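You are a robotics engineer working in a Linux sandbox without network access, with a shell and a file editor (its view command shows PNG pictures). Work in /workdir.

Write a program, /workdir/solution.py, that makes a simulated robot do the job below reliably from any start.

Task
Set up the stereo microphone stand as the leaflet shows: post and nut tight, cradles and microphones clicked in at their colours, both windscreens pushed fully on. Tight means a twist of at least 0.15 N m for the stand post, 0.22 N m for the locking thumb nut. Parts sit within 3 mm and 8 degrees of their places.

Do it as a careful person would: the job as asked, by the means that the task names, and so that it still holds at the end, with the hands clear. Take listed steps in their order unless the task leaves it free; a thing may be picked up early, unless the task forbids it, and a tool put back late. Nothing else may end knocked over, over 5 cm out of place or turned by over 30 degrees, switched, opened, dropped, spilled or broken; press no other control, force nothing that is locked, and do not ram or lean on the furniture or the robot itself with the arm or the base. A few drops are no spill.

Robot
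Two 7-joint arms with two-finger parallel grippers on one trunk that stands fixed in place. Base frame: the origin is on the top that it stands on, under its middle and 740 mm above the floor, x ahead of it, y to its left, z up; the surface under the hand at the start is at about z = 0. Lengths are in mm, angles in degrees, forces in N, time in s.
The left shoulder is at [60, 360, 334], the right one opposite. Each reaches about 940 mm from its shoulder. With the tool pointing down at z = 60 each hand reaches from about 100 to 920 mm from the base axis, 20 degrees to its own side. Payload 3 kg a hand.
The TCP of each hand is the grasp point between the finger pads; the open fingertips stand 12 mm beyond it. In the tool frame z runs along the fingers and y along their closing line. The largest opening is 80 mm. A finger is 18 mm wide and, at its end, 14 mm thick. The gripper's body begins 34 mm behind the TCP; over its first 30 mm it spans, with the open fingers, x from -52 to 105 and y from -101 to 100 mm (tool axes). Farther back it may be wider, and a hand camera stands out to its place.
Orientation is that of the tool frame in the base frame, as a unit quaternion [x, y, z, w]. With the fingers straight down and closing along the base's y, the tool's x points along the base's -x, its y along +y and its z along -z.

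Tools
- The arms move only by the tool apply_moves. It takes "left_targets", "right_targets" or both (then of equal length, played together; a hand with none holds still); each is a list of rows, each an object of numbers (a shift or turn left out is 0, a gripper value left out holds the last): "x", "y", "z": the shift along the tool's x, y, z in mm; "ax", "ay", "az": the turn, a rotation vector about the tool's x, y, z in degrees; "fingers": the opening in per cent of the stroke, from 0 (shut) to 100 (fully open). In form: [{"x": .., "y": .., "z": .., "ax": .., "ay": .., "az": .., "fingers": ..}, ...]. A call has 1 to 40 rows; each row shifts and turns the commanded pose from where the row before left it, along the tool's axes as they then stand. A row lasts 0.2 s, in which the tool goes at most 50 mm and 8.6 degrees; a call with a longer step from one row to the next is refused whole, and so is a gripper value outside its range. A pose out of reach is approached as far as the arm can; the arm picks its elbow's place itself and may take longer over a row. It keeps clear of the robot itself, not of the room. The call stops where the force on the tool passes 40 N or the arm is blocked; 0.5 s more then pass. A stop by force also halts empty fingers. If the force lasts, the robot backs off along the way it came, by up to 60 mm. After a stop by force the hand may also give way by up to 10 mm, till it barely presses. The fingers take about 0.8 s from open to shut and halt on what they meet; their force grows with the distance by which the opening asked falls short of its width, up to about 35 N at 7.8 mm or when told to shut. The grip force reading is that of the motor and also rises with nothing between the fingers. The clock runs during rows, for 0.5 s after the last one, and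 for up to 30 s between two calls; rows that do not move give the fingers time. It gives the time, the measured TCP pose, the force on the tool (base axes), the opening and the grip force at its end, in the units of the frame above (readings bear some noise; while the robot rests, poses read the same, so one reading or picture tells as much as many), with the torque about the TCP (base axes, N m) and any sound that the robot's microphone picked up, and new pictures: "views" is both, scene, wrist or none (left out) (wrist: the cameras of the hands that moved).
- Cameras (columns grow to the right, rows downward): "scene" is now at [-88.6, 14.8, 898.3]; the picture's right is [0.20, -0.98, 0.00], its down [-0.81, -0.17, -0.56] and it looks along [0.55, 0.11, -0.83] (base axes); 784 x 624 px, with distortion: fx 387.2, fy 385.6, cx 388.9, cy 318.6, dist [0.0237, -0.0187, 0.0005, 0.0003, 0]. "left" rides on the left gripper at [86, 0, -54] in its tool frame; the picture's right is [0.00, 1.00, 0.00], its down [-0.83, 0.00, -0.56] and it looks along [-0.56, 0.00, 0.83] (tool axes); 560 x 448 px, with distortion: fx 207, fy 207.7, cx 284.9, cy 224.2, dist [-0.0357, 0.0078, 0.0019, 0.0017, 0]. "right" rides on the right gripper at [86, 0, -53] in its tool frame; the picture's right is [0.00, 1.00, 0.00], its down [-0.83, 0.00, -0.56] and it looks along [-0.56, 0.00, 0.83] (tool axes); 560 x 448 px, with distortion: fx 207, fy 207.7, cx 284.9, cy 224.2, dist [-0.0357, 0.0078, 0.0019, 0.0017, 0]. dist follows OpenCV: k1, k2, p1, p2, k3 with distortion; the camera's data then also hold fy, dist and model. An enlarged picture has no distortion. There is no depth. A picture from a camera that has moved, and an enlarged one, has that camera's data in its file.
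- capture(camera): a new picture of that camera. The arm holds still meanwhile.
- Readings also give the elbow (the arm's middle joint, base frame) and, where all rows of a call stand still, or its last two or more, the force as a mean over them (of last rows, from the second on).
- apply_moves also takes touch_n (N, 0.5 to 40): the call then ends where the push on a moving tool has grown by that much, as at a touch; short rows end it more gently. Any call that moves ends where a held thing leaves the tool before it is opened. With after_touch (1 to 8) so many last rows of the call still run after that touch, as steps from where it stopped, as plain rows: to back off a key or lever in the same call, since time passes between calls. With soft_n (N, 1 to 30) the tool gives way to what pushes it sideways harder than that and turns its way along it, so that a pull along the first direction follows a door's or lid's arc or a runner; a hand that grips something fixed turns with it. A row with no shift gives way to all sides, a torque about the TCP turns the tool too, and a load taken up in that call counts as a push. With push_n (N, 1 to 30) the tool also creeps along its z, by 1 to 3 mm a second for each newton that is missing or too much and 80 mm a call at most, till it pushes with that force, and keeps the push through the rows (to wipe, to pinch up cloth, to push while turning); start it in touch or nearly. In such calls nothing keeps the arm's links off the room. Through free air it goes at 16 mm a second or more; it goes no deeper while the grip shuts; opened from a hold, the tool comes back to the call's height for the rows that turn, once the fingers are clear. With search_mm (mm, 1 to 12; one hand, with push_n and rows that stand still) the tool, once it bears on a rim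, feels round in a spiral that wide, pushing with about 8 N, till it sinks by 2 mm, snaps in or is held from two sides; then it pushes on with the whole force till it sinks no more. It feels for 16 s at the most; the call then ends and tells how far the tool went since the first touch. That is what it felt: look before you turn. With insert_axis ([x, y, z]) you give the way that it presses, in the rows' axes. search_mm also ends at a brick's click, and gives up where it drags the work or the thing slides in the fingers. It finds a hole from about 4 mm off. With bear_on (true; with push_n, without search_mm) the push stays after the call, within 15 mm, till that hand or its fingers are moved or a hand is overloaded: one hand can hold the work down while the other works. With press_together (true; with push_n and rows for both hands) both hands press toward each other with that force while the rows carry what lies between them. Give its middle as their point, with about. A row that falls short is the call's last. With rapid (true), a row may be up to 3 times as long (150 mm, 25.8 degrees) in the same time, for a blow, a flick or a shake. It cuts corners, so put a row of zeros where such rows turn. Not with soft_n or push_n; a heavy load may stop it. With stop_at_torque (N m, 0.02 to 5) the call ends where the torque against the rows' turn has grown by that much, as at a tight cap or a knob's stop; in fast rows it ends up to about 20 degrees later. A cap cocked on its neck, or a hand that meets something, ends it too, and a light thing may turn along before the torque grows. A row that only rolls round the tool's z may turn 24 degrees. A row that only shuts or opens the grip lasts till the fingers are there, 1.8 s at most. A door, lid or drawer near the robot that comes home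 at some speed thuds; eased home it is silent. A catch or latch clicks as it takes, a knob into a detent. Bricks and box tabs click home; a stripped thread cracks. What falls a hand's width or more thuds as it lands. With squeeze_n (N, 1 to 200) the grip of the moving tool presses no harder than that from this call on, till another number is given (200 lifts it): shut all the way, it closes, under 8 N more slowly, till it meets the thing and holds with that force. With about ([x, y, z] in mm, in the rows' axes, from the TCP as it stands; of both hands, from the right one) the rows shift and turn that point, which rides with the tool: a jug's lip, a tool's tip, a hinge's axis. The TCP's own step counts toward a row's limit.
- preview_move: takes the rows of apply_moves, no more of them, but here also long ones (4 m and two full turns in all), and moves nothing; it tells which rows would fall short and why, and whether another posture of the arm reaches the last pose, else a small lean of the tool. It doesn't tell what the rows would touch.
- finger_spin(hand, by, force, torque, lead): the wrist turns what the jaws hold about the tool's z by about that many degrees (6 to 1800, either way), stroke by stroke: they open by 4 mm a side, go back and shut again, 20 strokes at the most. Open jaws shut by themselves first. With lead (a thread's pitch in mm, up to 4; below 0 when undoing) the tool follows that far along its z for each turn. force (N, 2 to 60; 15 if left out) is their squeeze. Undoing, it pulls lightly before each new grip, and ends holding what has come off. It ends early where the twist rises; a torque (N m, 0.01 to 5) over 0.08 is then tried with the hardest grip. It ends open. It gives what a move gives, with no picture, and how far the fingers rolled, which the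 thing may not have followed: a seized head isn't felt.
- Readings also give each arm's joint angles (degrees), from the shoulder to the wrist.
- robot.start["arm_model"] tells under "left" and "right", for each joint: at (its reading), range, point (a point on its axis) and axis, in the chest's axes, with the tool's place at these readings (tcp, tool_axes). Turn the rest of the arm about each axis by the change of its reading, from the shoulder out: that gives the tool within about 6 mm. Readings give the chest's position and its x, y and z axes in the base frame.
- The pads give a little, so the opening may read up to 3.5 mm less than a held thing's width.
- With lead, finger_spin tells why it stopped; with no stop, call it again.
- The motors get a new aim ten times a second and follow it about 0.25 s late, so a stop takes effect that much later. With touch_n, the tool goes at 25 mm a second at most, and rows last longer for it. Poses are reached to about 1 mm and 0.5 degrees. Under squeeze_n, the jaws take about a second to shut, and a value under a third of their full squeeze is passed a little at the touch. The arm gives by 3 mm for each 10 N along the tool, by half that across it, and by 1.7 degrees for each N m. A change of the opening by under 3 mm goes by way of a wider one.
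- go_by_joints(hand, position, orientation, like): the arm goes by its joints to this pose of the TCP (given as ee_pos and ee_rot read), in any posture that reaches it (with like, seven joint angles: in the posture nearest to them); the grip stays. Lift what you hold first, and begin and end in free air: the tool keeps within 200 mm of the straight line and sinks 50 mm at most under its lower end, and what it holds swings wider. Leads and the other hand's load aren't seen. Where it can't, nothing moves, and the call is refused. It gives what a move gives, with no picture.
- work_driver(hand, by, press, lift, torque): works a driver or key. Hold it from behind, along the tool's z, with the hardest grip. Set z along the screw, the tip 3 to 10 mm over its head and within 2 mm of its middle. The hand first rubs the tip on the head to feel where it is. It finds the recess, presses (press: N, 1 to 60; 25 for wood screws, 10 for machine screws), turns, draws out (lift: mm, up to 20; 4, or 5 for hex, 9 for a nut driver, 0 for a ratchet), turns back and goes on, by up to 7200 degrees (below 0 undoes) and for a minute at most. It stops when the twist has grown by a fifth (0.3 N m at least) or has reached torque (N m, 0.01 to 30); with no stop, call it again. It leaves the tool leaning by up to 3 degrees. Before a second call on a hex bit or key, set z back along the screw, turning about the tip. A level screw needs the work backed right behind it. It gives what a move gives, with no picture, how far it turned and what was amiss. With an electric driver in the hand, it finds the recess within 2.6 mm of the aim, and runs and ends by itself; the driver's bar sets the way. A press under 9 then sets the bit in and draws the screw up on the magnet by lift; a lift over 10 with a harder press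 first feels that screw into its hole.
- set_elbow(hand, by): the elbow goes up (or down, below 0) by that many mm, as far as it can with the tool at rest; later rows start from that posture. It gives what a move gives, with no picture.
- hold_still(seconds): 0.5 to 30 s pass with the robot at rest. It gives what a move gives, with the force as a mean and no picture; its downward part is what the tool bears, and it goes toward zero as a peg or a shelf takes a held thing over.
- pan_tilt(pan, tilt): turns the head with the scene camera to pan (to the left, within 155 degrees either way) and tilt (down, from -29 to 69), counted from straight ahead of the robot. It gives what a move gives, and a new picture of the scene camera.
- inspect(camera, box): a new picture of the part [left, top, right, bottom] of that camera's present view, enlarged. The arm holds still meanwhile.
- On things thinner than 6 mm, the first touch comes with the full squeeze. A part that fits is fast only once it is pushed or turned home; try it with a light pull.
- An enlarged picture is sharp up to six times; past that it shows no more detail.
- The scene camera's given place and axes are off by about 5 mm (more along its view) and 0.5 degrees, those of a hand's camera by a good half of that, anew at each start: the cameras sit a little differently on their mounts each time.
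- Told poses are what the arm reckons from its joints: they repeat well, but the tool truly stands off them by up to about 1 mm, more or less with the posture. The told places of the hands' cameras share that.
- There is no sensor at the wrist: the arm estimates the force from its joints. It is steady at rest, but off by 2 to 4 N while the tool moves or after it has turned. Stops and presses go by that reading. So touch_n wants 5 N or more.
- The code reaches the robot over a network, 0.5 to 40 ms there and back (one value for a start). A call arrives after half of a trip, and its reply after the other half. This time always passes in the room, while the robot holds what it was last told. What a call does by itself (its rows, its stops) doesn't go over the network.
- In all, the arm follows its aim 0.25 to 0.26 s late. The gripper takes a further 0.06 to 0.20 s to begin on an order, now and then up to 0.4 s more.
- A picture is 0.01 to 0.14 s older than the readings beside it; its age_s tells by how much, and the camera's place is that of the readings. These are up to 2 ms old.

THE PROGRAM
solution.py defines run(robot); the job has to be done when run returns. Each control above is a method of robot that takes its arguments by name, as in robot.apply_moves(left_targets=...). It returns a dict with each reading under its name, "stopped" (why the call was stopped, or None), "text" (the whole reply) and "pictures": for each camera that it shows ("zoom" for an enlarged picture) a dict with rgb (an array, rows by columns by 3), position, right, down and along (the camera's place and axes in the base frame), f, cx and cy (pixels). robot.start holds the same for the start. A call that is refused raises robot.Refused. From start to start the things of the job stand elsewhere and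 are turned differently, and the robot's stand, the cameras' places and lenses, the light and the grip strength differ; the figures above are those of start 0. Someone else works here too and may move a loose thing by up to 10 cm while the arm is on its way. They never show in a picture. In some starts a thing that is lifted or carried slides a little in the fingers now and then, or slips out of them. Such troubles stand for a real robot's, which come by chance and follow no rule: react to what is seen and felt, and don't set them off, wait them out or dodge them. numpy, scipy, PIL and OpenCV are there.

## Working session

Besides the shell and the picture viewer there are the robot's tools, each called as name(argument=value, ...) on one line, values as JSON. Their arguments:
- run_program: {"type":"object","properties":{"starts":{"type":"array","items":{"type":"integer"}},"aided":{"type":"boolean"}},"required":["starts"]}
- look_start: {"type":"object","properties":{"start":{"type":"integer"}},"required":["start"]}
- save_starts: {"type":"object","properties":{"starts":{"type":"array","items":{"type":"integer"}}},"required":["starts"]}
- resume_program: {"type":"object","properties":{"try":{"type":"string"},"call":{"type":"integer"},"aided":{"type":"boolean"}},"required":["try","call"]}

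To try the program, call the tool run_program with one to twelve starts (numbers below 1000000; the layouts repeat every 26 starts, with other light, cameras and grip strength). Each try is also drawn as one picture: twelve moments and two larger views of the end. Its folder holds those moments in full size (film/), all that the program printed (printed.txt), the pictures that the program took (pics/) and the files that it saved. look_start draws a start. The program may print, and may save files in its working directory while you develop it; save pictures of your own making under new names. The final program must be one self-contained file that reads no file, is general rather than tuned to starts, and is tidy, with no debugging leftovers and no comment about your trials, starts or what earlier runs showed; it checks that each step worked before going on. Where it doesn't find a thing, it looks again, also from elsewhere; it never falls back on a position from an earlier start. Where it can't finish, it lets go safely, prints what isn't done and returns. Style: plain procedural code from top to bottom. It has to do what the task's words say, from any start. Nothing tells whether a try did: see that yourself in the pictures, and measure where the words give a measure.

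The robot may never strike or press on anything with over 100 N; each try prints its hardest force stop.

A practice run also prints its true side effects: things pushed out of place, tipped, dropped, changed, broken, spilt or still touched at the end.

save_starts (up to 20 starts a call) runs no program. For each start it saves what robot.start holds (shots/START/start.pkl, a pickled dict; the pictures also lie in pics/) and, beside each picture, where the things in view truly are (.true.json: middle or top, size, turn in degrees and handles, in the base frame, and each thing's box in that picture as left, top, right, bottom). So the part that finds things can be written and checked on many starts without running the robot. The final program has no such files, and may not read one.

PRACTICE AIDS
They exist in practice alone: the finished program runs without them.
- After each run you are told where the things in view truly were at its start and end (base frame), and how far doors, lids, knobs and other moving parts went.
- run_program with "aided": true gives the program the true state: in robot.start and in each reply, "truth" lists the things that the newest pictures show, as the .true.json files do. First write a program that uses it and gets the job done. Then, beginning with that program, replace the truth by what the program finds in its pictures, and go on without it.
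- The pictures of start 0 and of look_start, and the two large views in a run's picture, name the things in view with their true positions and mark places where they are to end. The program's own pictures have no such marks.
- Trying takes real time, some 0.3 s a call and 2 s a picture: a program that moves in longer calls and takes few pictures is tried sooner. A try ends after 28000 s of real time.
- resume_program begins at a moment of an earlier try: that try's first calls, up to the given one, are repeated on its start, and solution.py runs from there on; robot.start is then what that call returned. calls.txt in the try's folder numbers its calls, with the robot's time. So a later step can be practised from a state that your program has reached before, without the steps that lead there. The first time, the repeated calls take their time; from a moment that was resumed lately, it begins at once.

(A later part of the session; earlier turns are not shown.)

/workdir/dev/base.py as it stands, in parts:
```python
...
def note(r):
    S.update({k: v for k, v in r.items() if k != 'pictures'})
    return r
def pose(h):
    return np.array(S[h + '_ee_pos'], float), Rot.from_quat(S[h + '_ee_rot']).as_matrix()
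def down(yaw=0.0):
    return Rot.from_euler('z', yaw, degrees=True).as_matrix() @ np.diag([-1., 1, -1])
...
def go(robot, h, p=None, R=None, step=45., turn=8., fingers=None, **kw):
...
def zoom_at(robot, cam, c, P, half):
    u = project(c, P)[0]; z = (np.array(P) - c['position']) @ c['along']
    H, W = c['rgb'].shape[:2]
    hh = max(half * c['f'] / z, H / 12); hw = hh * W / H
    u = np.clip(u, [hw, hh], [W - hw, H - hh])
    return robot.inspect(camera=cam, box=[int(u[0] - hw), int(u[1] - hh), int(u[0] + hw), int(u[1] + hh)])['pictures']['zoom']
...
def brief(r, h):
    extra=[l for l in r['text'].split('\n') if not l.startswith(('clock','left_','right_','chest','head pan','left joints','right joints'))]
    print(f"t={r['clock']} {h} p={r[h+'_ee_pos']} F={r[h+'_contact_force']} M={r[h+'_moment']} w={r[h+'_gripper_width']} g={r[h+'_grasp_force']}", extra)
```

run_program(starts=[0,14,21], aided=true)

```text
start 0: the program ran to its end; ended at 81 s after 79 calls; force stops 0; side effects: none; picture: runs/008_start0/film.png
truly, at the start (base frame, mm): microphone stand foot middle [527.0, 70.0, 30.0], turned -155.0 degrees; damping ring middle [387.0, -8.0, 14.0], turned -93.0 degrees; stereo bar middle [398.0, 300.0, 31.0], turned 90.0 degrees; foam windscreen middle [414.0, -217.0, 32.0], turned 90.0 degrees; foam windscreen middle [414.0, -157.0, 32.0], turned 90.0 degrees; stand post middle [393.0, -90.0, 71.0], turned 90.0 degrees; locking thumb nut middle [588.0, 387.0, 17.0], turned 102.0 degrees; microphone cradle middle [486.0, 442.0, 28.0], turned -60.0 degrees; white banded microphone middle [527.0, -137.0, 24.0], turned -145.0 degrees; microphone cradle middle [490.0, 374.0, 28.0], turned -38.0 degrees; red banded microphone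 middle [540.0, -214.0, 31.0], turned 90.0 degrees; microphone caddy middle [483.0, -150.0, 19.0], turned 90.0 degrees; bar rest middle [398.0, 300.0, 15.0], turned 90.0 degrees; microphone project board middle [503.0, 70.0, 5.0], turned 90.0 degrees; green patch plug middle [371.0, -371.0, 7.0], turned 71.0 degrees; green patch plug middle [371.0, -419.0, 7.0], turned -71.0 degrees
truly, at the end (base frame, mm): microphone stand foot middle [527.0, 70.0, 30.0], turned -155.0 degrees; damping ring middle [387.0, -8.0, 14.0], turned -93.0 degrees; stereo bar middle [398.0, 300.0, 31.0], turned 90.0 degrees; foam windscreen middle [414.0, -217.0, 32.0], turned 90.0 degrees; foam windscreen middle [414.0, -157.0, 32.0], turned 90.0 degrees; stand post middle [393.0, -90.0, 71.0], turned 90.0 degrees; locking thumb nut middle [588.0, 387.0, 17.0], turned 102.0 degrees; microphone cradle middle [486.0, 442.0, 28.0], turned -60.0 degrees; white banded microphone middle [527.0, -137.0, 24.0], turned -145.0 degrees; microphone cradle middle [490.0, 374.0, 28.0], turned -38.0 degrees; red banded microphone middle [540.0, -214.0, 31.0], turned 90.0 degrees; microphone caddy middle [483.0, -150.0, 19.0], turned 90.0 degrees; microphone project board middle [503.0, 70.0, 5.0], turned 90.0 degrees; green patch plug middle [371.0, -371.0, 7.0], turned 71.0 degrees; bar rest middle [398.0, 300.0, 15.0], turned 90.0 degrees; green patch plug middle [371.0, -419.0, 7.0], turned -71.0 degrees

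start 14: the program ran to its end; ended at 85 s after 79 calls; force stops 0; side effects: none; picture: runs/008_start14/film.png
truly, at the start (base frame, mm): microphone stand foot middle [638.0, 70.0, 30.0], turned -147.0 degrees; damping ring middle [700.0, 225.0, 14.0], turned 110.0 degrees; stereo bar middle [448.0, 300.0, 31.0], turned 90.0 degrees; foam windscreen middle [464.0, -217.0, 32.0], turned 90.0 degrees; foam windscreen middle [464.0, -157.0, 32.0], turned 90.0 degrees; stand post middle [443.0, -90.0, 71.0], turned 90.0 degrees; locking thumb nut middle [625.0, 328.0, 17.0], turned -41.0 degrees; microphone cradle middle [551.0, 363.0, 28.0], turned 41.0 degrees; white banded microphone middle [580.0, -120.0, 24.0], turned -99.0 degrees; microphone cradle middle [551.0, 235.0, 28.0], turned -1.0 degrees; red banded microphone middle [575.0, -255.0, 23.0], turned 1.0 degrees; microphone caddy middle [533.0, -150.0, 19.0], turned 90.0 degrees; bar rest middle [448.0, 300.0, 15.0], turned 90.0 degrees; microphone project board middle [553.0, 70.0, 5.0], turned 90.0 degrees; green patch plug middle [421.0, -371.0, 7.0], turned 71.0 degrees; green patch plug middle [421.0, -419.0, 7.0], turned -71.0 degrees
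truly, at the end (base frame, mm): microphone stand foot middle [638.0, 70.0, 30.0], turned -147.0 degrees; damping ring middle [700.0, 225.0, 14.0], turned 110.0 degrees; stereo bar middle [448.0, 300.0, 31.0], turned 90.0 degrees; foam windscreen middle [464.0, -217.0, 32.0], turned 90.0 degrees; foam windscreen middle [464.0, -157.0, 32.0], turned 90.0 degrees; stand post middle [443.0, -90.0, 71.0], turned 90.0 degrees; locking thumb nut middle [625.0, 328.0, 17.0], turned -41.0 degrees; microphone cradle middle [551.0, 363.0, 28.0], turned 41.0 degrees; white banded microphone middle [580.0, -120.0, 24.0], turned -99.0 degrees; microphone cradle middle [551.0, 235.0, 28.0], turned -1.0 degrees; red banded microphone middle [575.0, -255.0, 23.0], turned 1.0 degrees; microphone caddy middle [533.0, -150.0, 19.0], turned 90.0 degrees; microphone project board middle [553.0, 70.0, 5.0], turned 90.0 degrees; green patch plug middle [421.0, -371.0, 7.0], turned 71.0 degrees; microphone stand leaflet middle [280.0, 46.0, 133.0], turned 90.0 degrees; bar rest middle [448.0, 300.0, 15.0], turned 90.0 degrees

start 21: the program ran to its end; ended at 79 s after 79 calls; force stops 0; side effects: none; picture: runs/008_start21/film.png
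truly, at the start (base frame, mm): microphone stand foot middle [593.0, 67.0, 30.0], turned 84.0 degrees; damping ring middle [604.0, 343.0, 14.0], turned 67.0 degrees; stereo bar middle [398.0, 300.0, 31.0], turned 90.0 degrees; foam windscreen middle [414.0, -217.0, 32.0], turned 90.0 degrees; foam windscreen middle [414.0, -157.0, 32.0], turned 90.0 degrees; stand post middle [393.0, -90.0, 71.0], turned 90.0 degrees; locking thumb nut middle [620.0, 257.0, 17.0], turned 9.0 degrees; microphone cradle middle [507.0, 321.0, 28.0], turned 109.0 degrees; white banded microphone middle [606.0, -144.0, 24.0], turned 32.0 degrees; microphone cradle middle [507.0, 260.0, 28.0], turned -22.0 degrees; red banded microphone middle [564.0, -298.0, 21.0], turned 179.0 degrees; microphone caddy middle [483.0, -150.0, 19.0], turned 90.0 degrees; bar rest middle [398.0, 300.0, 15.0], turned 90.0 degrees; green patch plug middle [371.0, -371.0, 7.0], turned 71.0 degrees; green patch plug middle [371.0, -419.0, 7.0], turned -71.0 degrees; microphone project board middle [503.0, 70.0, 5.0], turned 90.0 degrees
truly, at the end (base frame, mm): microphone stand foot middle [593.0, 67.0, 30.0], turned 84.0 degrees; damping ring middle [604.0, 343.0, 14.0], turned 67.0 degrees; stereo bar middle [398.0, 300.0, 31.0], turned 90.0 degrees; foam windscreen middle [414.0, -217.0, 32.0], turned 90.0 degrees; foam windscreen middle [414.0, -157.0, 32.0], turned 90.0 degrees; stand post middle [393.0, -90.0, 71.0], turned 90.0 degrees; locking thumb nut middle [620.0, 257.0, 17.0], turned 9.0 degrees; microphone cradle middle [507.0, 321.0, 28.0], turned 109.0 degrees; white banded microphone middle [606.0, -144.0, 24.0], turned 32.0 degrees; microphone cradle middle [507.0, 260.0, 28.0], turned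 -22.0 degrees; red banded microphone middle [564.0, -298.0, 21.0], turned 179.0 degrees; microphone caddy middle [483.0, -150.0, 19.0], turned 90.0 degrees; microphone project board middle [503.0, 70.0, 5.0], turned 90.0 degrees; green patch plug middle [371.0, -371.0, 7.0], turned 71.0 degrees; bar rest middle [398.0, 300.0, 15.0], turned 90.0 degrees; green patch plug middle [371.0, -419.0, 7.0], turned -71.0 degrees
```

```bash
cd /workdir; ls runs/008_start0; python3 -c "
import pickle,cv2,numpy as np
P,D=pickle.load(open('runs/008_start0/cal.pkl','rb'))
ims=[cv2.rotate(d[3]['rgb'],cv2.ROTATE_180)[:440,:,::-1] for d in D if d[1]!='stud']
ims=ims[:2]+ims[4:]
cv2.imwrite('m0.png',np.vstack([np.hstack(ims[:3]),np.hstack(ims[3:])]))
"
```

```text
cal.pkl
calls.txt
film
film.png
pics
printed.txt
solution.py
```

View /workdir/m0.png

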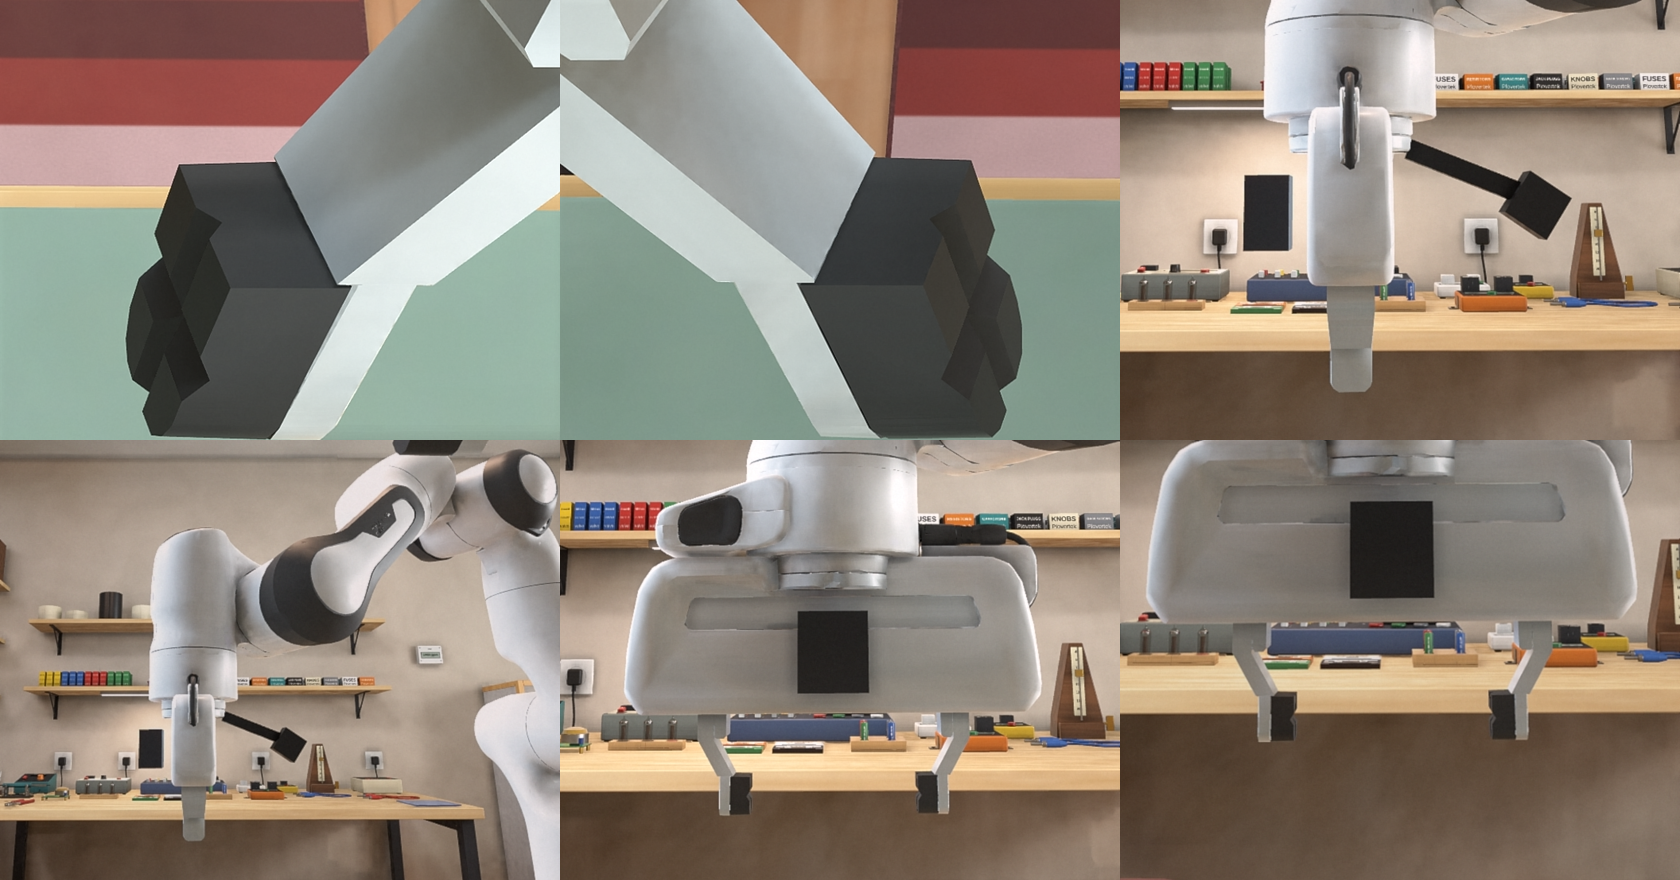

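```bash
cd /workdir && mkdir -p src && cat > src/10_geometry.py <<'E'
# ---------------------------------------------------------------- geometry

def frame(p=(0, 0, 0), R=None):
    T = np.eye(4)
    T[:3, 3] = p
    if R is not None:
        T[:3, :3] = R
    return T


def turn(axis, degrees):
    return frame(R=Rot.from_euler(axis, degrees, degrees=True).as_matrix())


def twist(v):
    """Frame from a shift (mm) and a rotation vector (degrees)."""
    return frame(v[:3], cv2.Rodrigues(np.radians(np.asarray(v[3:], float)))[0])


def untwist(T):
    return np.r_[T[:3, 3], Rot.from_matrix(T[:3, :3]).as_rotvec(degrees=True)]


def carry(T, P):
    return np.asarray(P, float) @ T[:3, :3].T + T[:3, 3]


def raised(T, dz):
    return frame((0, 0, dz)) @ T


def unit(v):
    v = np.asarray(v, float)
    return v / (norm(v, axis=-1, keepdims=True) + 1e-12)


def wrap(a, period=360.0):
    return (a + period / 2) % period - period / 2


def bearing(v):
    return float(np.degrees(np.arctan2(v[1], v[0])))


def angle(a, b):
    return float(np.degrees(np.arccos(np.clip(unit(a) @ unit(b), -1, 1))))


def swing(a, b):
    """The least rotation that takes direction a to direction b."""
    return twist(np.r_[0, 0, 0, unit(np.cross(a, b)) * angle(a, b)])


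def project(view, P, C=None):
    """Pixels of base frame points; C overrides the camera's frame."""
    C = view['C'] if C is None else C
    q = (np.asarray(P, float) - C[:3, 3]) @ C[:3, :3]
    depth = np.maximum(q[..., 2], 1.0)
    x, y = q[..., 0] / depth, q[..., 1] / depth
    if view['dist'] is not None:
        k1, k2, p1, p2, k3 = view['dist']
        r2 = np.minimum(x * x + y * y, 3.2)
        g = 1 + r2 * (k1 + r2 * (k2 + r2 * k3))
        x, y = (x * g + 2 * p1 * x * y + p2 * (r2 + 2 * x * x),
                y * g + 2 * p2 * x * y + p1 * (r2 + 2 * y * y))
    return np.stack([view['cx'] + view['f'] * x, view['cy'] + view['fy'] * y], -1)


def sight(view, pixels, z):
    """Where the lines of sight through these pixels meet the level z."""
    K = np.array([[view['f'], 0, view['cx']], [0, view['fy'], view['cy']], [0, 0, 1]])
    n = cv2.undistortPoints(np.asarray(pixels, float).reshape(-1, 1, 2), K, view['dist'])[:, 0]
    d = np.c_[n, np.ones(len(n))] @ view['C'][:3, :3].T
    eye = view['C'][:3, 3]
    return eye + d * ((z - eye[2]) / np.minimum(d[:, 2:], -1e-3))


E
cat > dev/head.py <<'E'
import cv2
import numpy as np
from numpy.linalg import inv, norm
from scipy.spatial import ConvexHull
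from scipy.spatial.transform import Rotation as Rot
E
cat > dev/cal0.py <<'E'
exec(open('dev/head.py').read()); exec(open('src/10_geometry.py').read())
import pickle
from scipy.optimize import least_squares
def mkview(p):
    R=Rot.from_matrix(np.array([p['right'],p['down'],p['along']]).T).as_matrix()
    return dict(C=frame(p['position'],R),f=p['f'],fy=p.get('fy',p['f']),cx=p['cx'],cy=p['cy'],dist=np.array(p['dist']) if 'dist' in p else None,rgb=p['rgb'])
def samp(img,u):
    sh=u.shape[:-1]; u=u.reshape(sh[0],-1,2).astype(np.float32)
    return cv2.remap(img,u[...,0],u[...,1],cv2.INTER_LINEAR,borderMode=cv2.BORDER_REPLICATE).reshape(sh+(-1,))
def disc(v,P,r):
    img=cv2.GaussianBlur(v['rgb'].astype(np.float32),(0,0),1.0)
    a=np.linspace(0,2*np.pi,60,endpoint=False)
    ring=np.c_[np.cos(a),np.sin(a),0*a]; tan=np.c_[-np.sin(a),np.cos(a),0*a]
    c=project(v,P); u=project(v,P+r*ring)-c; t=unit(project(v,P+r*ring+.01*tan)-c-u); n=t[:,::-1]*[1,-1]
    g=cv2.GaussianBlur(img,(0,0),1.5)
    gx=cv2.Sobel(g,cv2.CV_32F,1,0);gy=cv2.Sobel(g,cv2.CV_32F,0,1)
    o=np.mgrid[-70:71:1.5,-70:71:1.5].reshape(2,-1).T
    U=c+o[:,None]+u
    s=np.minimum(norm(samp(gx,U)*n[:,:1]+samp(gy,U)*n[:,1:],axis=-1),60).mean(1)
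    x=np.r_[c+o[s.argmax()],1]
    for it in range(4):
        d=np.arange(-4,4.01,.25)
        U=(x[:2]+x[2]*u)[:,None]+d[None,:,None]*n[:,None]
        pr=norm(samp(img,U+n[:,None]*.7)-samp(img,U-n[:,None]*.7),axis=-1)
        e=d[pr.argmax(1)]
        J=np.c_[n,(n*u).sum(1)]
        x=x+least_squares(lambda k:J@k-e,np.zeros(3),loss='cauchy',f_scale=.5).x
    return x,x[:2]+x[2]*u
if __name__=='__main__':
  out={}
  for st in (0,14,21):
    P,D=pickle.load(open(f'runs/008_start{st}/cal.pkl','rb'))
    ims=[]
    for h in ('right','left'):
        obs=[]
        for d in D:
            if d[0]!=h or d[1]!='stud': continue
            v=mkview(d[3]); x,u=disc(v,P,3.8)
            im=v['rgb'].copy()
            for q in u[::3]: cv2.circle(im,tuple(np.round(q).astype(int)),1,(0,255,0),-1)
            ims.append(cv2.getRectSubPix(im,(130,130),tuple(x[:2])))
            obs.append((v,x,frame(*d[2])))
        def res(k):
            return np.concatenate([(project(v,k[:3],v['C']@twist(k[3:9]))-x[:2])*norm(v['C'][:3,3]-P)/v['f'] for v,x,T in obs])
        r=least_squares(res,np.r_[P,np.zeros(6)],loss='cauchy',f_scale=.3)
        k=r.x
        print(st,h,np.round(k,2),'rms',np.sqrt((r.fun**2).mean()).round(3))
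        print(' res',np.round(r.fun,2).tolist())
        print(' r',[round(float(3.8*x[2]*(inv(v['C']@twist(k[3:]))@np.r_[k[:3],1])[2]/(inv(v['C'])@np.r_[P,1])[2]),2) for v,x,T in obs])
        M=np.array([untwist(inv(T)@v['C']) for v,x,T in obs]); print(' mount',M.mean(0).round(2),M.std(0).round(3))
        out[st,h]=k
    if st==0: cv2.imwrite('m0.png',np.vstack([np.hstack(ims[i:i+8]) for i in range(0,32,8)])[:,:,::-1])
  pickle.dump(out,open('dev/cal_out.pkl','wb'))
E
python3 dev/cal0.py
```

```text
0 right [ 5.2721e+02  6.9680e+01  5.1650e+01  1.0600e+00  6.8000e-01 -1.0480e+01
 -2.2000e-01 -6.0000e-02  5.0000e-02] rms 1.716
 res [-0.02, -0.25, -0.17, -0.12, 0.07, -0.0, 0.13, -0.03, 0.03, 0.03, 0.14, -0.07, -0.08, 0.11, -0.04, 0.02, 0.05, -0.2, -0.0, 0.07, -0.04, 0.13, -0.89, 9.62, -0.14, -0.11, 0.12, -0.03, 0.64, 0.26, -0.09, 0.18]
 r [4.01, 4.05, 4.05, 4.05, 4.05, 4.05, 4.05, 4.04, 4.32, 4.47, 4.33, 3.8, 4.0, 4.02, 4.46, 3.99]
 mount [ 8.562e+01  1.000e-02 -5.336e+01 -2.679e+01 -2.685e+01  8.712e+01] [0.165 0.268 0.229 0.06  0.056 0.042]
0 left [ 5.2635e+02  6.9780e+01  5.0120e+01 -1.1300e+00 -1.4700e+00 -3.1800e+00
 -2.3000e-01 -1.1000e-01 -1.5000e-01] rms 0.177
 res [0.26, -0.38, -0.0, 0.07, -0.08, -0.47, 0.04, -0.07, -0.02, 0.02, 0.04, 0.08, 0.05, 0.03, -0.13, -0.09, -0.04, 0.04, -0.02, 0.05, -0.02, 0.04, 0.43, -0.16, -0.33, 0.04, -0.04, 0.19, 0.36, 0.06, -0.1, 0.01]
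 r [4.0, 4.04, 4.01, 4.04, 4.04, 4.03, 4.02, 4.03, 4.05, 4.02, 4.03, 4.0, 4.03, 4.03, 4.46, 4.0]
 mount [ 86.08  -0.14 -53.36 -26.82 -26.83  87.14] [0.221 0.29  0.15  0.076 0.068 0.052]
14 right [ 6.3795e+02  7.0220e+01  5.0820e+01 -3.0000e-01 -1.7000e+00 -3.2600e+00
 -8.0000e-02 -2.5000e-01  1.3000e-01] rms 1.769
 res [0.22, -0.26, -0.06, -0.13, -0.19, 0.0, 0.02, 0.05, 0.13, -0.33, 0.17, -0.5, 0.13, 0.24, 0.01, -0.18, 0.02, -0.04, -0.01, 0.09, -0.12, 0.42, -0.27, 9.95, 0.01, 0.12, -0.16, 0.15, 0.22, 0.11, -0.15, -0.06]
 r [4.02, 4.03, 4.02, 4.03, 4.03, 4.03, 4.04, 4.39, 4.33, 4.44, 4.35, 3.8, 3.99, 4.0, 4.46, 3.99]
 mount [ 8.618e+01 -5.000e-02 -5.432e+01 -2.680e+01 -2.680e+01  8.710e+01] [0.19  0.212 0.148 0.055 0.056 0.041]
14 left [ 6.3864e+02  7.0590e+01  4.9860e+01  1.8400e+00 -2.5700e+00  4.1300e+00
 -4.0000e-02  1.4000e-01 -1.0000e-01] rms 0.176
 res [0.06, -0.07, -0.01, -0.12, -0.09, -0.25, -0.01, 0.0, 0.12, 0.04, 0.16, -0.01, -0.24, 0.07, -0.08, 0.62, 0.08, 0.09, -0.02, -0.11, 0.01, -0.24, 0.32, 0.19, -0.22, 0.07, -0.15, -0.01, -0.02, -0.09, 0.11, 0.3]
 r [3.99, 3.96, 3.96, 3.97, 3.96, 3.97, 3.97, 4.37, 4.03, 3.99, 4.0, 3.96, 3.96, 3.98, 3.99, 3.97]
 mount [ 86.15   0.11 -53.65 -26.77 -26.83  87.11] [0.266 0.218 0.123 0.045 0.06  0.047]
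21 right [ 5.9268e+02  6.6830e+01  5.1160e+01 -6.0000e-02 -2.4900e+00  6.0300e+00
  2.8000e-01  8.2000e-01 -1.5900e+00] rms 2.231
 res [-0.28, -0.26, 0.11, -0.04, -0.5, -0.0, -0.02, -0.06, 0.07, 0.63, -0.07, 0.24, 0.56, -0.27, 0.61, 0.03, -0.07, 1.69, -0.0, 3.31, 0.02, 0.04, -1.31, 11.64, -0.25, -0.06, 0.77, -0.6, 2.38, 0.28, 0.1, 0.01]
 r [3.96, 3.93, 3.93, 3.91, 3.93, 3.93, 3.94, 3.98, 4.29, 4.35, 4.28, 3.27, 3.95, 3.96, 4.42, 3.94]
 mount [ 8.637e+01 -5.000e-02 -5.443e+01 -2.678e+01 -2.674e+01  8.695e+01] [0.209 0.321 0.245 0.108 0.106 0.071]
21 left [ 5.9286e+02  6.6720e+01  5.0030e+01  8.9000e-01  5.4000e-01  9.3000e-01
 -0.0000e+00 -1.0000e-01  1.9000e-01] rms 0.421
 res [0.21, 0.04, -0.09, -0.18, 0.06, -0.3, -0.7, 0.02, 0.25, 0.4, -0.69, -0.52, 0.03, 0.13, -0.04, 0.5, -0.14, -0.26, -0.0, -0.13, 0.06, -0.33, 0.12, 0.82, 0.26, 0.5, -0.13, 0.13, -0.04, 1.59, -0.07, -0.01]
 r [4.01, 4.02, 4.01, 4.02, 4.01, 4.01, 4.02, 4.06, 4.07, 4.03, 4.08, 4.04, 3.96, 4.02, 4.47, 4.0]
 mount [ 86.25  -0.2  -53.43 -26.82 -26.81  86.94] [0.399 0.301 0.181 0.075 0.11  0.044]
```

View /workdir/m0.png

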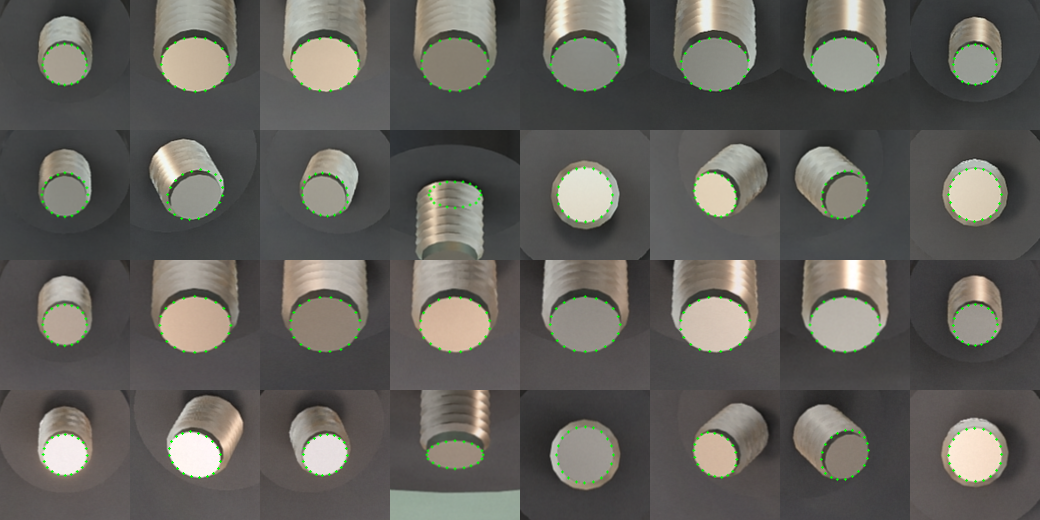

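```bash
cd /workdir && cat > src/20_shapes.py <<'E'
# ------------------------------------------------------------------ shapes
# A shape lists edge points with their directions, round flanks (whose outline
# depends on the view), convex solids that hide edges, and coloured skin points.

def new_shape():
    return dict(points=np.zeros((0, 3)), along=np.zeros((0, 3)), flanks=[], solids=[], skin=[])


def add_edge(shape, points, along):
    shape['points'] = np.vstack([shape['points'], points])
    shape['along'] = np.vstack([shape['along'], np.broadcast_to(along, np.shape(points))])


def add_line(shape, a, b, n):
    a, b = np.array(a, float), np.array(b, float)
    add_edge(shape, a + np.linspace(0.1, 0.9, n)[:, None] * (b - a), unit(b - a))


def add_loop(shape, corners, n):
    for a, b in zip(corners, corners[1:] + corners[:1]):
        add_line(shape, a, b, n)


def circle(r, z, n):
    a = (np.arange(n) + 0.5) * 2 * np.pi / n
    return np.c_[r * np.cos(a), r * np.sin(a), np.full(n, float(z))]


def add_circle(shape, r, z, n=48):
    add_edge(shape, circle(r, z, n), np.cross(UP, circle(1, 0, n)))


def add_solid(shape, corners):
    faces = ConvexHull(corners).equations
    shape['solids'].append(np.unique(faces.round(5), axis=0))


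def add_cylinder(shape, r, z0, z1, n=10):
    shape['flanks'].append((r, z0, z1, n))
    add_solid(shape, np.vstack([circle(r, z0, 20), circle(r, z1, 20)]))


def box_corners(low, high):
    return np.array([(x, y, z) for x in (low[0], high[0]) for y in (low[1], high[1])
                     for z in (low[2], high[2])], float)


def hidden(solids, P, eye, grow=-0.12):
    """Which points have one of the solids between them and the eye."""
    out = np.zeros(len(P), bool)
    for faces in solids:
        room = grow - faces[:, 3] - P @ faces[:, :3].T
        rate = (eye - P) @ faces[:, :3].T
        t = room / np.where(np.abs(rate) < 1e-9, 1e-9, rate)
        enter = np.where(rate < 0, t, 0).max(1)
        leave = np.where(rate >= 0, t, 1).min(1)
        out |= np.maximum(enter, 0) < np.minimum(leave, 1)
    return out


def screened(view, P, C):
    """Which base frame points lie behind the hand or behind other known things."""
    out = np.zeros(len(P), bool)
    for shape, T in view['screens']:
        back = inv(T)
        out |= hidden(shape['solids'], carry(back, P), carry(back, C[:3, 3]), 0.5)
    return out


def inside(view, pixels, margin=4):
    rows, cols = view['rgb'].shape[:2]
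    return ((pixels > margin) & (pixels < (cols - 1 - margin, rows - 1 - margin))).all(-1)


def edges_seen(view, shape, T, C):
    """Edge points and directions, in the shape's frame, that the view shows."""
    eye = carry(inv(T), C[:3, 3])
    P, D = [shape['points']], [shape['along']]
    for r, z0, z1, n in shape['flanks']:
        if norm(eye[:2]) > 1.5 * r:
            for side in (-1, 1):
                a = np.arctan2(eye[1], eye[0]) + side * np.arccos(r / norm(eye[:2]))
                z = z0 + np.linspace(0.1, 0.9, n) * (z1 - z0)
                P.append(np.c_[np.full(n, r * np.cos(a)), np.full(n, r * np.sin(a)), z])
                D.append(np.tile(UP, (n, 1)))
    P, D = np.vstack(P), np.vstack(D)
    keep = (~hidden(shape['solids'], P, eye) & ~screened(view, carry(T, P), C)
            & inside(view, project(view, carry(T, P), C))
            & (np.abs((unit(P - eye) * D).sum(1)) < 0.97))
    return P[keep], D[keep]


E
cat > src/30_fitting.py <<'E'
# ------------------------------------------------- fitting shapes to pictures

def sample(image, pixels):
    u = pixels.reshape(pixels.shape[0], -1, 2).astype(np.float32)
    out = cv2.remap(image, u, None, cv2.INTER_LINEAR, borderMode=cv2.BORDER_REPLICATE)
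    return out.reshape(pixels.shape[:-1] + (-1,))


def smoothed(view, sigma):
    """The picture blurred, with dark tones stretched."""
    key = ('smooth', sigma)
    if key not in view:
        view[key] = cv2.GaussianBlur(np.sqrt(view['rgb'].astype(np.float32) + 4), (0, 0), sigma)
    return view[key]


def edge_field(view, sigma):
    """Each pixel's edge direction, as a doubled angle of length 0 to 1."""
    key = ('field', sigma)
    if key not in view:
        image = smoothed(view, sigma)
        gx = cv2.Sobel(image, cv2.CV_32F, 1, 0, scale=sigma / 8)
        gy = cv2.Sobel(image, cv2.CV_32F, 0, 1, scale=sigma / 8)
        xx, yy, xy = (gx * gx).sum(2), (gy * gy).sum(2), (gx * gy).sum(2)
        size = xx + yy + 1e-9
        strength = np.sqrt(size) / (np.sqrt(size) + 0.5)
        view[key] = np.dstack([xx - yy, 2 * xy]) * (strength / size)[..., None]
    return view[key]


def pixels_per_mm(view, point):
    return view['f'] / max((point - view['C'][:3, 3]) @ view['C'][:3, 2], 20.0)


def edge_scores(view, shape, T, shifts, step, most=140):
    """How well the picture's edges suit the shape at T, for each shift of it."""
    P, D = edges_seen(view, shape, T, view['C'])
    if len(P) < 12:
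        return np.zeros(len(shifts))
    pick = np.linspace(0, len(P) - 1, min(len(P), most)).astype(int)
    P, D = carry(T, P[pick]), D[pick] @ T[:3, :3].T
    t = unit(project(view, P + 0.1 * D) - project(view, P))
    want = np.c_[t[:, 1] ** 2 - t[:, 0] ** 2, -2 * t[:, 0] * t[:, 1]]
    sigma = max(0.5 * step * pixels_per_mm(view, P.mean(0)), 1.0)
    field = edge_field(view, float(1.4 ** round(np.log(sigma) / np.log(1.4))))
    scores = []
    for i in range(0, len(shifts), 2000):
        pixels = project(view, P + shifts[i:i + 2000, None])
        scores.append(((sample(field, pixels) * want).sum(2) * inside(view, pixels, 0)).mean(1))
    return np.concatenate(scores)


def find_edges(view, shape, T, C, reach):
    """Look across each edge of the shape, within reach mm, for the picture's edge."""
    P, D = edges_seen(view, shape, T, C)
    if len(P) < 6:
        return None
    u = project(view, carry(T, P), C)
    t = unit(project(view, carry(T, P + 0.1 * D), C) - u)
    n = t[:, ::-1] * (1, -1)
    scale = pixels_per_mm(view, carry(T, P).mean(0))
    half = int(np.ceil(2 * max(reach * scale, 2.0)))
    d = np.arange(-half - 2, half + 3) / 2
    across = u[:, None] + d[:, None] * n[:, None]
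    image = smoothed(view, 0.9)
    tone = sum(sample(image, across + k * t[:, None]) for k in (-1.5, 0, 1.5)) / 3
    slope = norm(tone[:, 2:] - tone[:, :-2], axis=2)
    mid, d = slope[:, 1:-1], d[2:-2]
    peak = (mid >= slope[:, :-2]) & (mid >= slope[:, 2:])
    k = (peak * mid / (mid + 0.6) * np.exp(-0.7 * (2 * d / half) ** 2)).argmax(1)
    i = np.arange(len(P))
    a, b, c = slope[i, k], slope[i, k + 1], slope[i, k + 2]
    off = d[k] + np.clip(0.25 * (c - a) / np.maximum(2 * b - a - c, 1e-6), -0.5, 0.5)
    weight = peak[i, k] * b ** 2 / (b ** 2 + 0.15 ** 2)
    return dict(P=P, at=u + off[:, None] * n, n=n, weight=weight, scale=scale)


def adjust(scene, give, reaches):
    """Robust least squares on edges.

    scene(x) lists (view, shape, shape frame, camera frame) for the unknowns x, and
    give is their expected size. Returns x and each entry's share of edges met."""
    give = np.asarray(give, float)
    free = np.flatnonzero(give)
    x = np.zeros(len(give))

    def misses(x, marks):
        return [((project(view, carry(T, m['P']), C) - m['at']) * m['n']).sum(1) / m['scale']
                if m else np.zeros(0) for (view, _, T, C), m in zip(scene(x), marks)]

    for reach in reaches:
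        marks = [find_edges(*entry, reach) for entry in scene(x)]
        if not any(marks):
            return x, np.zeros(len(marks))
        weight = np.concatenate([m['weight'] for m in marks if m])
        pixel = np.concatenate([np.full(len(m['P']), 1 / m['scale']) for m in marks if m])
        miss = np.concatenate(misses(x, marks))
        J = np.stack([(np.concatenate(misses(x + 0.01 * e, marks)) - miss) / 0.01
                      for e in np.eye(len(x))[free]], 1)
        step = np.zeros(len(free))
        for width in (0.8, 0.5, 0.3, 0.3):
            tolerance = np.maximum(width * reach, 0.6 * pixel)
            w = weight / (1 + ((miss + J @ step) / tolerance) ** 2) ** 2 / (0.15 + pixel) ** 2
            step = np.linalg.solve(J.T @ (J * w[:, None]) + np.diag(give[free] ** -2.0),
                                   -J.T @ (w * miss) - x[free] / give[free] ** 2)
        x[free] += step
    met = [(m['weight'] * (np.abs(e) < 0.15 + 0.8 / m['scale'])).mean() if m else 0.0
           for m, e in zip(marks, misses(x, marks))]
    return x, np.array(met)


E
cat > dev/off.py <<'E'
exec(open('/workdir/dev/head.py').read())
UP=np.array([0,0,1.])
for f in ('10_geometry','20_shapes','30_fitting'): exec(open(f'/workdir/src/{f}.py').read())
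import pickle,json
np.set_printoptions(suppress=True,linewidth=200,precision=2)
def mkview(p):
    if isinstance(p,str):
        q=json.load(open(p+'.json')); q['rgb']=cv2.imread(p+'.png')[:,:,::-1].copy(); p=q
    R=Rot.from_matrix(np.array([p['right'],p['down'],p['along']]).T).as_matrix()
    return dict(C=frame(p['position'],R),f=p['f'],fy=p.get('fy',p['f']),cx=p['cx'],cy=p['cy'],dist=np.array(p['dist']) if 'dist' in p else None,rgb=p['rgb'],screens=[])
def draw(v,shape,T,C=None,im=None,col=(0,255,0),k=1):
    C=v['C'] if C is None else C
    if im is None: im=cv2.resize(v['rgb'][:,:,::-1].copy(),None,fx=k,fy=k,interpolation=cv2.INTER_CUBIC)
    P,D=edges_seen(v,shape,T,C)
    for q in project(v,carry(T,P),C): cv2.circle(im,tuple(np.round(((q+.5)*k-.5)*16).astype(int)),12,col,-1,cv2.LINE_AA,4)
    return im
def sheet(ims,cols,name='m0.png'):
    H=max(x.shape[0] for x in ims);W=max(x.shape[1] for x in ims)
    a=[np.pad(x,((0,H-x.shape[0]),(0,W-x.shape[1]),(0,0))) for x in ims]
    while len(a)%cols: a.append(a[0]*0)
    cv2.imwrite('/workdir/'+name,np.vstack([np.hstack(a[i:i+cols]) for i in range(0,len(a),cols)]))
def grid(r,step,a=(1,0,0),b=(0,1,0)):
    g=np.arange(-r,r+1e-6,step); return (g[:,None,None]*np.array(a)+g[None,:,None]*np.array(b)).reshape(-1,3)
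E
cat > dev/cal1.py <<'E'
exec(open('dev/off.py').read())
from scipy.optimize import least_squares
def stud(k=np.zeros(6)):
    s=new_shape()
    add_circle(s,4.0+k[0],0,48); add_solid(s,np.vstack([circle(4.0+k[0],0,20),circle(4+k[0],-2,20)]))
    add_circle(s,4.7+k[1],-1.6+k[2],32); add_cylinder(s,4.7+k[1],-13,-1.6+k[2],8)
    add_circle(s,12.5+k[3],-15+k[4],32)
    return s
K=np.zeros(6)
out={}
for st in (0,14,21):
    P,D=pickle.load(open(f'runs/008_start{st}/cal.pkl','rb'))
    ims=[]
    for h in ('right','left'):
        obs=[];S=stud(K)
        for d in D:
            if d[0]!=h or d[1]!='stud': continue
            v=mkview(d[3]); T=frame(P)
            for r,stp in ((9,.6),(1,.2)):
                g=grid(r,stp,v['C'][:3,0],v['C'][:3,1]); T=frame(g[edge_scores(v,S,T,g,stp).argmax()])@T
            x,met=adjust(lambda x:[(v,S,T@frame(x),v['C'])],[5,5,5],[.6,.4,.3,.3])
            T=T@frame(x); u=project(v,T[:3,3])
            obs.append((v,u,frame(*d[2])))
        def cam(v,k):
            return dict(v,f=v['f']*(1+k[9]/100),fy=v['fy']*(1+k[10]/100)),v['C']@twist(k[3:9])
        def res(k):
            return np.concatenate([(project(cam(v,k)[0],k[:3],cam(v,k)[1])-x[:2])*norm(v['C'][:3,3]-P)/v['f'] for v,x,T in obs]+[k[9:]*W])
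        for W in (0.01,100):
            r=least_squares(res,np.r_[P,np.zeros(8)],loss='soft_l1',f_scale=.3); k=r.x
            print(st,h,k,'rms',np.sqrt((r.fun**2).mean()).round(3))
        print(' res',r.fun)
        out[st,h]=k
        def scene(x):
            s=stud(K+x[:6]); 
            return [(v,s,frame(k[:3]+v['C'][:3,:2]@(x[6+2*i:8+2*i]-r.fun[2*i:2*i+2])),v['C']@twist(k[3:9])) for i,(v,_,_) in enumerate(obs)]
        x,met=adjust(scene,[1]*6+[.2]*32,[1,1,.6,.4,.3,.3]); print(' dims',K+x[:6],met.mean())
        K=K+x[:6]*.5
        for e,o in zip(scene(x),obs): ims.append(cv2.getRectSubPix(draw(*e),(200,200),tuple(o[1]-[0,40])))
    if st==0: sheet(ims[:16],8)
pickle.dump(out,open('dev/cal_out.pkl','wb'))
E
time python3 dev/cal1.py
```

```text
0 right [527.27  69.7   50.63   0.27   5.29  -1.47   1.53   0.23  -0.27  -3.42   0.43] rms 0.148
0 right [527.23  69.68  50.88   0.69   1.39  -9.5    0.06   0.07  -0.11  -0.     0.  ] rms 0.165
 res [-0.05  0.   -0.19 -0.14  0.09 -0.01  0.12 -0.07  0.05  0.02  0.14 -0.11 -0.07  0.04 -0.08  0.23  0.03 -0.25  0.01 -0.03 -0.07 -0.05 -0.16  0.5  -0.18 -0.02  0.42 -0.16  0.25  0.03 -0.13  0.29 -0.
  0.  ]
 dims [0. 0. 0. 0. 0. 0.] 0.57517445
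0 left [526.35  69.81  50.17  -0.99  -8.82   3.58  -3.03  -0.16  -0.1   -4.02 -10.35] rms 0.161
0 left [526.38  69.82  50.27  -1.08  -1.38  -3.31  -0.21  -0.12  -0.15  -0.    -0.  ] rms 0.166
 res [ 0.3  -0.27  0.02  0.12 -0.09 -0.41  0.08 -0.05  0.07  0.03  0.02  0.07 -0.02  0.03 -0.13 -0.03 -0.03  0.08 -0.01  0.06 -0.01  0.06  0.41 -0.08 -0.4  -0.01 -0.07  0.27  0.13 -0.2  -0.22  0.14 -0.
 -0.  ]
 dims [0. 0. 0. 0. 0. 0.] 0.58315545
14 right [637.99  70.27  50.95  -0.71  -2.62   4.24  -0.48  -0.09  -0.14  -3.51  -5.17] rms 0.153
14 right [637.97  70.25  51.05  -0.54  -0.76  -2.39   0.22  -0.15  -0.06  -0.     0.  ] rms 0.163
 res [ 0.3   0.02 -0.07 -0.08 -0.19  0.04 -0.01  0.11  0.05 -0.27  0.09 -0.46  0.06  0.28 -0.   -0.24 -0.04 -0.08 -0.05  0.1  -0.16  0.22  0.34  0.08  0.08  0.06 -0.21  0.19  0.03 -0.07 -0.08 -0.07 -0.
  0.  ]
 dims [0. 0. 0. 0. 0. 0.] 0.5948545
14 left [638.68  70.63  50.12   2.15  -6.92  11.48  -1.86   0.04   0.    -4.4   -8.54] rms 0.191
14 left [638.63  70.61  50.13   1.96  -2.45   3.87  -0.05   0.11  -0.1   -0.     0.  ] rms 0.206
 res [ 0.06 -0.09 -0.04 -0.14 -0.14 -0.26 -0.05 -0.02  0.08  0.02  0.09 -0.02 -0.3   0.07 -0.16  0.31  0.04  0.05 -0.06 -0.15 -0.04 -0.28  0.27  0.27  0.31  0.78 -0.26 -0.04  0.08 -0.15  0.1   0.16 -0.
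  0.  ]
 dims [0. 0. 0. 0. 0. 0.] 0.621261
21 right [592.69  66.56  49.24   1.82 -13.13  29.68  -4.08   0.11   0.06 -12.85 -21.08] rms 0.477
21 right [592.65  66.47  50.06   2.87  -3.97   5.98  -0.06  -0.29   0.34  -0.     0.  ] rms 0.496
 res [-0.95 -0.58  0.06 -0.18 -0.66  0.18  0.05 -0.34 -0.13  0.24 -0.   -0.03  1.21 -0.41  0.81 -0.21 -0.19  0.75 -0.02  0.15 -0.19  0.3   0.23  0.65 -0.23  0.07  0.76 -0.87  1.09 -0.19 -0.36  0.34 -0.
  0.  ]
 dims [0. 0. 0. 0. 0. 0.] 0.5706241
21 left [592.94  66.71  49.81   1.1    3.46  10.5    1.13  -0.22   0.43  -4.4   -1.31] rms 0.339
21 left [592.9   66.73  50.14   0.71   0.49   0.96  -0.06  -0.05   0.18  -0.     0.  ] rms 0.36
 res [ 0.22 -0.03 -0.01 -0.16  0.12 -0.28 -0.59  0.03  0.36  0.38 -0.6  -0.55  0.08  0.09 -0.05  0.38 -0.13 -0.39  0.01 -0.23  0.11 -0.42  0.21  0.8   0.28  0.22 -0.16  0.05 -0.28  1.2  -0.03 -0.08 -0.
  0.  ]
 dims [0. 0. 0. 0. 0. 0.] 0.60323733
real	0m9.093s
user	0m11.350s
sys	0m0.426s
```

View /workdir/m0.png

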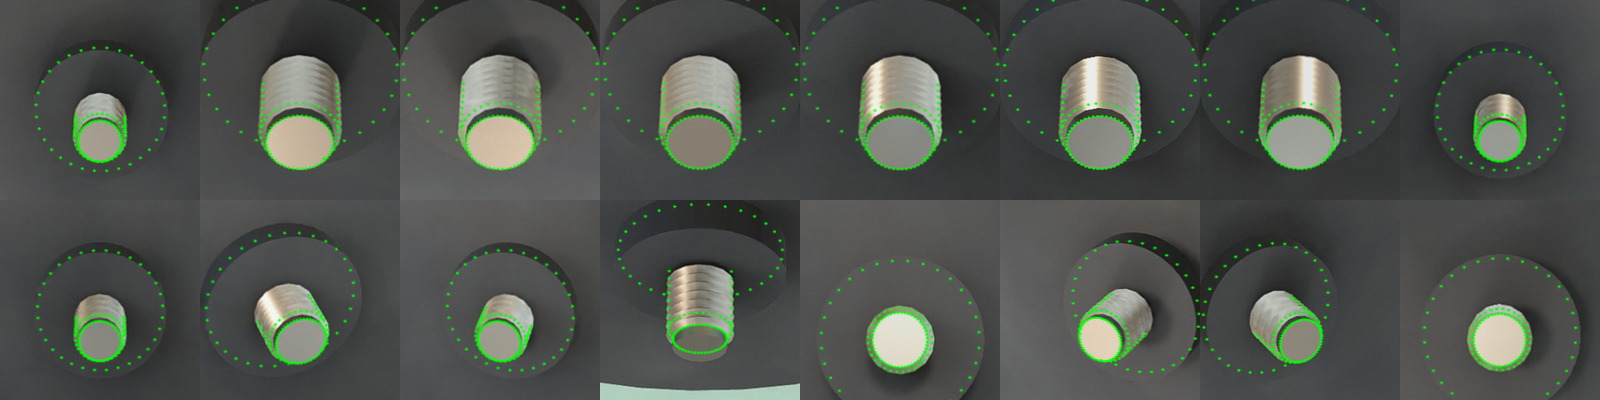

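```bash
cd /workdir && cat >> dev/base.py <<'E'
def fine(robot,h,p,R,n=2):
    for i in range(n):
        go(robot,h,p,R); note(robot.hold_still(seconds=0.5))
def mv(robot,h,rows,**kw):
    r=note(robot.apply_moves(**{h+'_targets':rows},**kw)); brief(r,h); return r
def shot(robot,h,P=(0,0,10),half=30):
    c=robot.capture(camera=h)['pictures'][h]; p,R=pose(h)
    return zoom_at(robot,h,c,p+R@np.array(P,float),half)
def sshot(robot,P,half=80):
    r=robot.capture(camera='scene'); c=r['pictures']['scene']
    for t in r.get('truth',[]):
        if np.linalg.norm(np.array(t['centre'])[:2]-P[:2])<130 and 'board' not in t['name']: print('  ',t['name'],{k:v for k,v in t.items() if k not in('name','size')})
    return zoom_at(robot,'scene',c,P,half)
E
cat dev/base.py > solution.py; cat >> solution.py <<'E'
def run(robot):
    note(robot.start)
    go(robot,'left',[520,350,300])
    h='right'
    r=go(robot,h,[393,-90,200],down(90)); brief(r,h)
    for i in range(4):
        r=note(robot.hold_still(seconds=0.5)); print(r['right_ee_pos'],r['right_ee_rot'],r['right_contact_force'])
    for d in (0.2,0.2,0.2,-0.2,-0.2,-0.2,-0.5,0.5):
        r=robot.apply_moves(right_targets=[{'x':d,'y':d,'z':d},{},{}]); print(d,r['right_ee_pos'],r['right_ee_rot'],r['right_contact_force'])
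    note(r)
    fine(robot,h,[393,-90,140],down(90))
    fine(robot,h,[393,-90,98],down(90),1)
    mv(robot,h,[{'fingers':0}])
    go(robot,h,[393,-90,160],down(90)); brief(note(robot.hold_still(seconds=0.5)),h)
    shot(robot,h,(0,0,20),60)
    sshot(robot,[393,-90,60])
    fine(robot,h,[527.2,69.7,140],down(90))
    shot(robot,h,(0,0,80),30)
    mv(robot,h,[{'z':1}]*12,touch_n=6)
    shot(robot,h,(0,0,80),30)
    r=note(robot.finger_spin(hand=h,by=720,force=20,lead=1.5,torque=0.2)); brief(r,h)
    shot(robot,h,(0,0,80),30)
    sshot(robot,[527,70,60])
    r=note(robot.finger_spin(hand=h,by=1800,force=20,lead=1.5,torque=0.2)); brief(r,h)
    shot(robot,h,(0,0,80),30)
    sshot(robot,[527,70,60])
E
```

```text
(no output)
```

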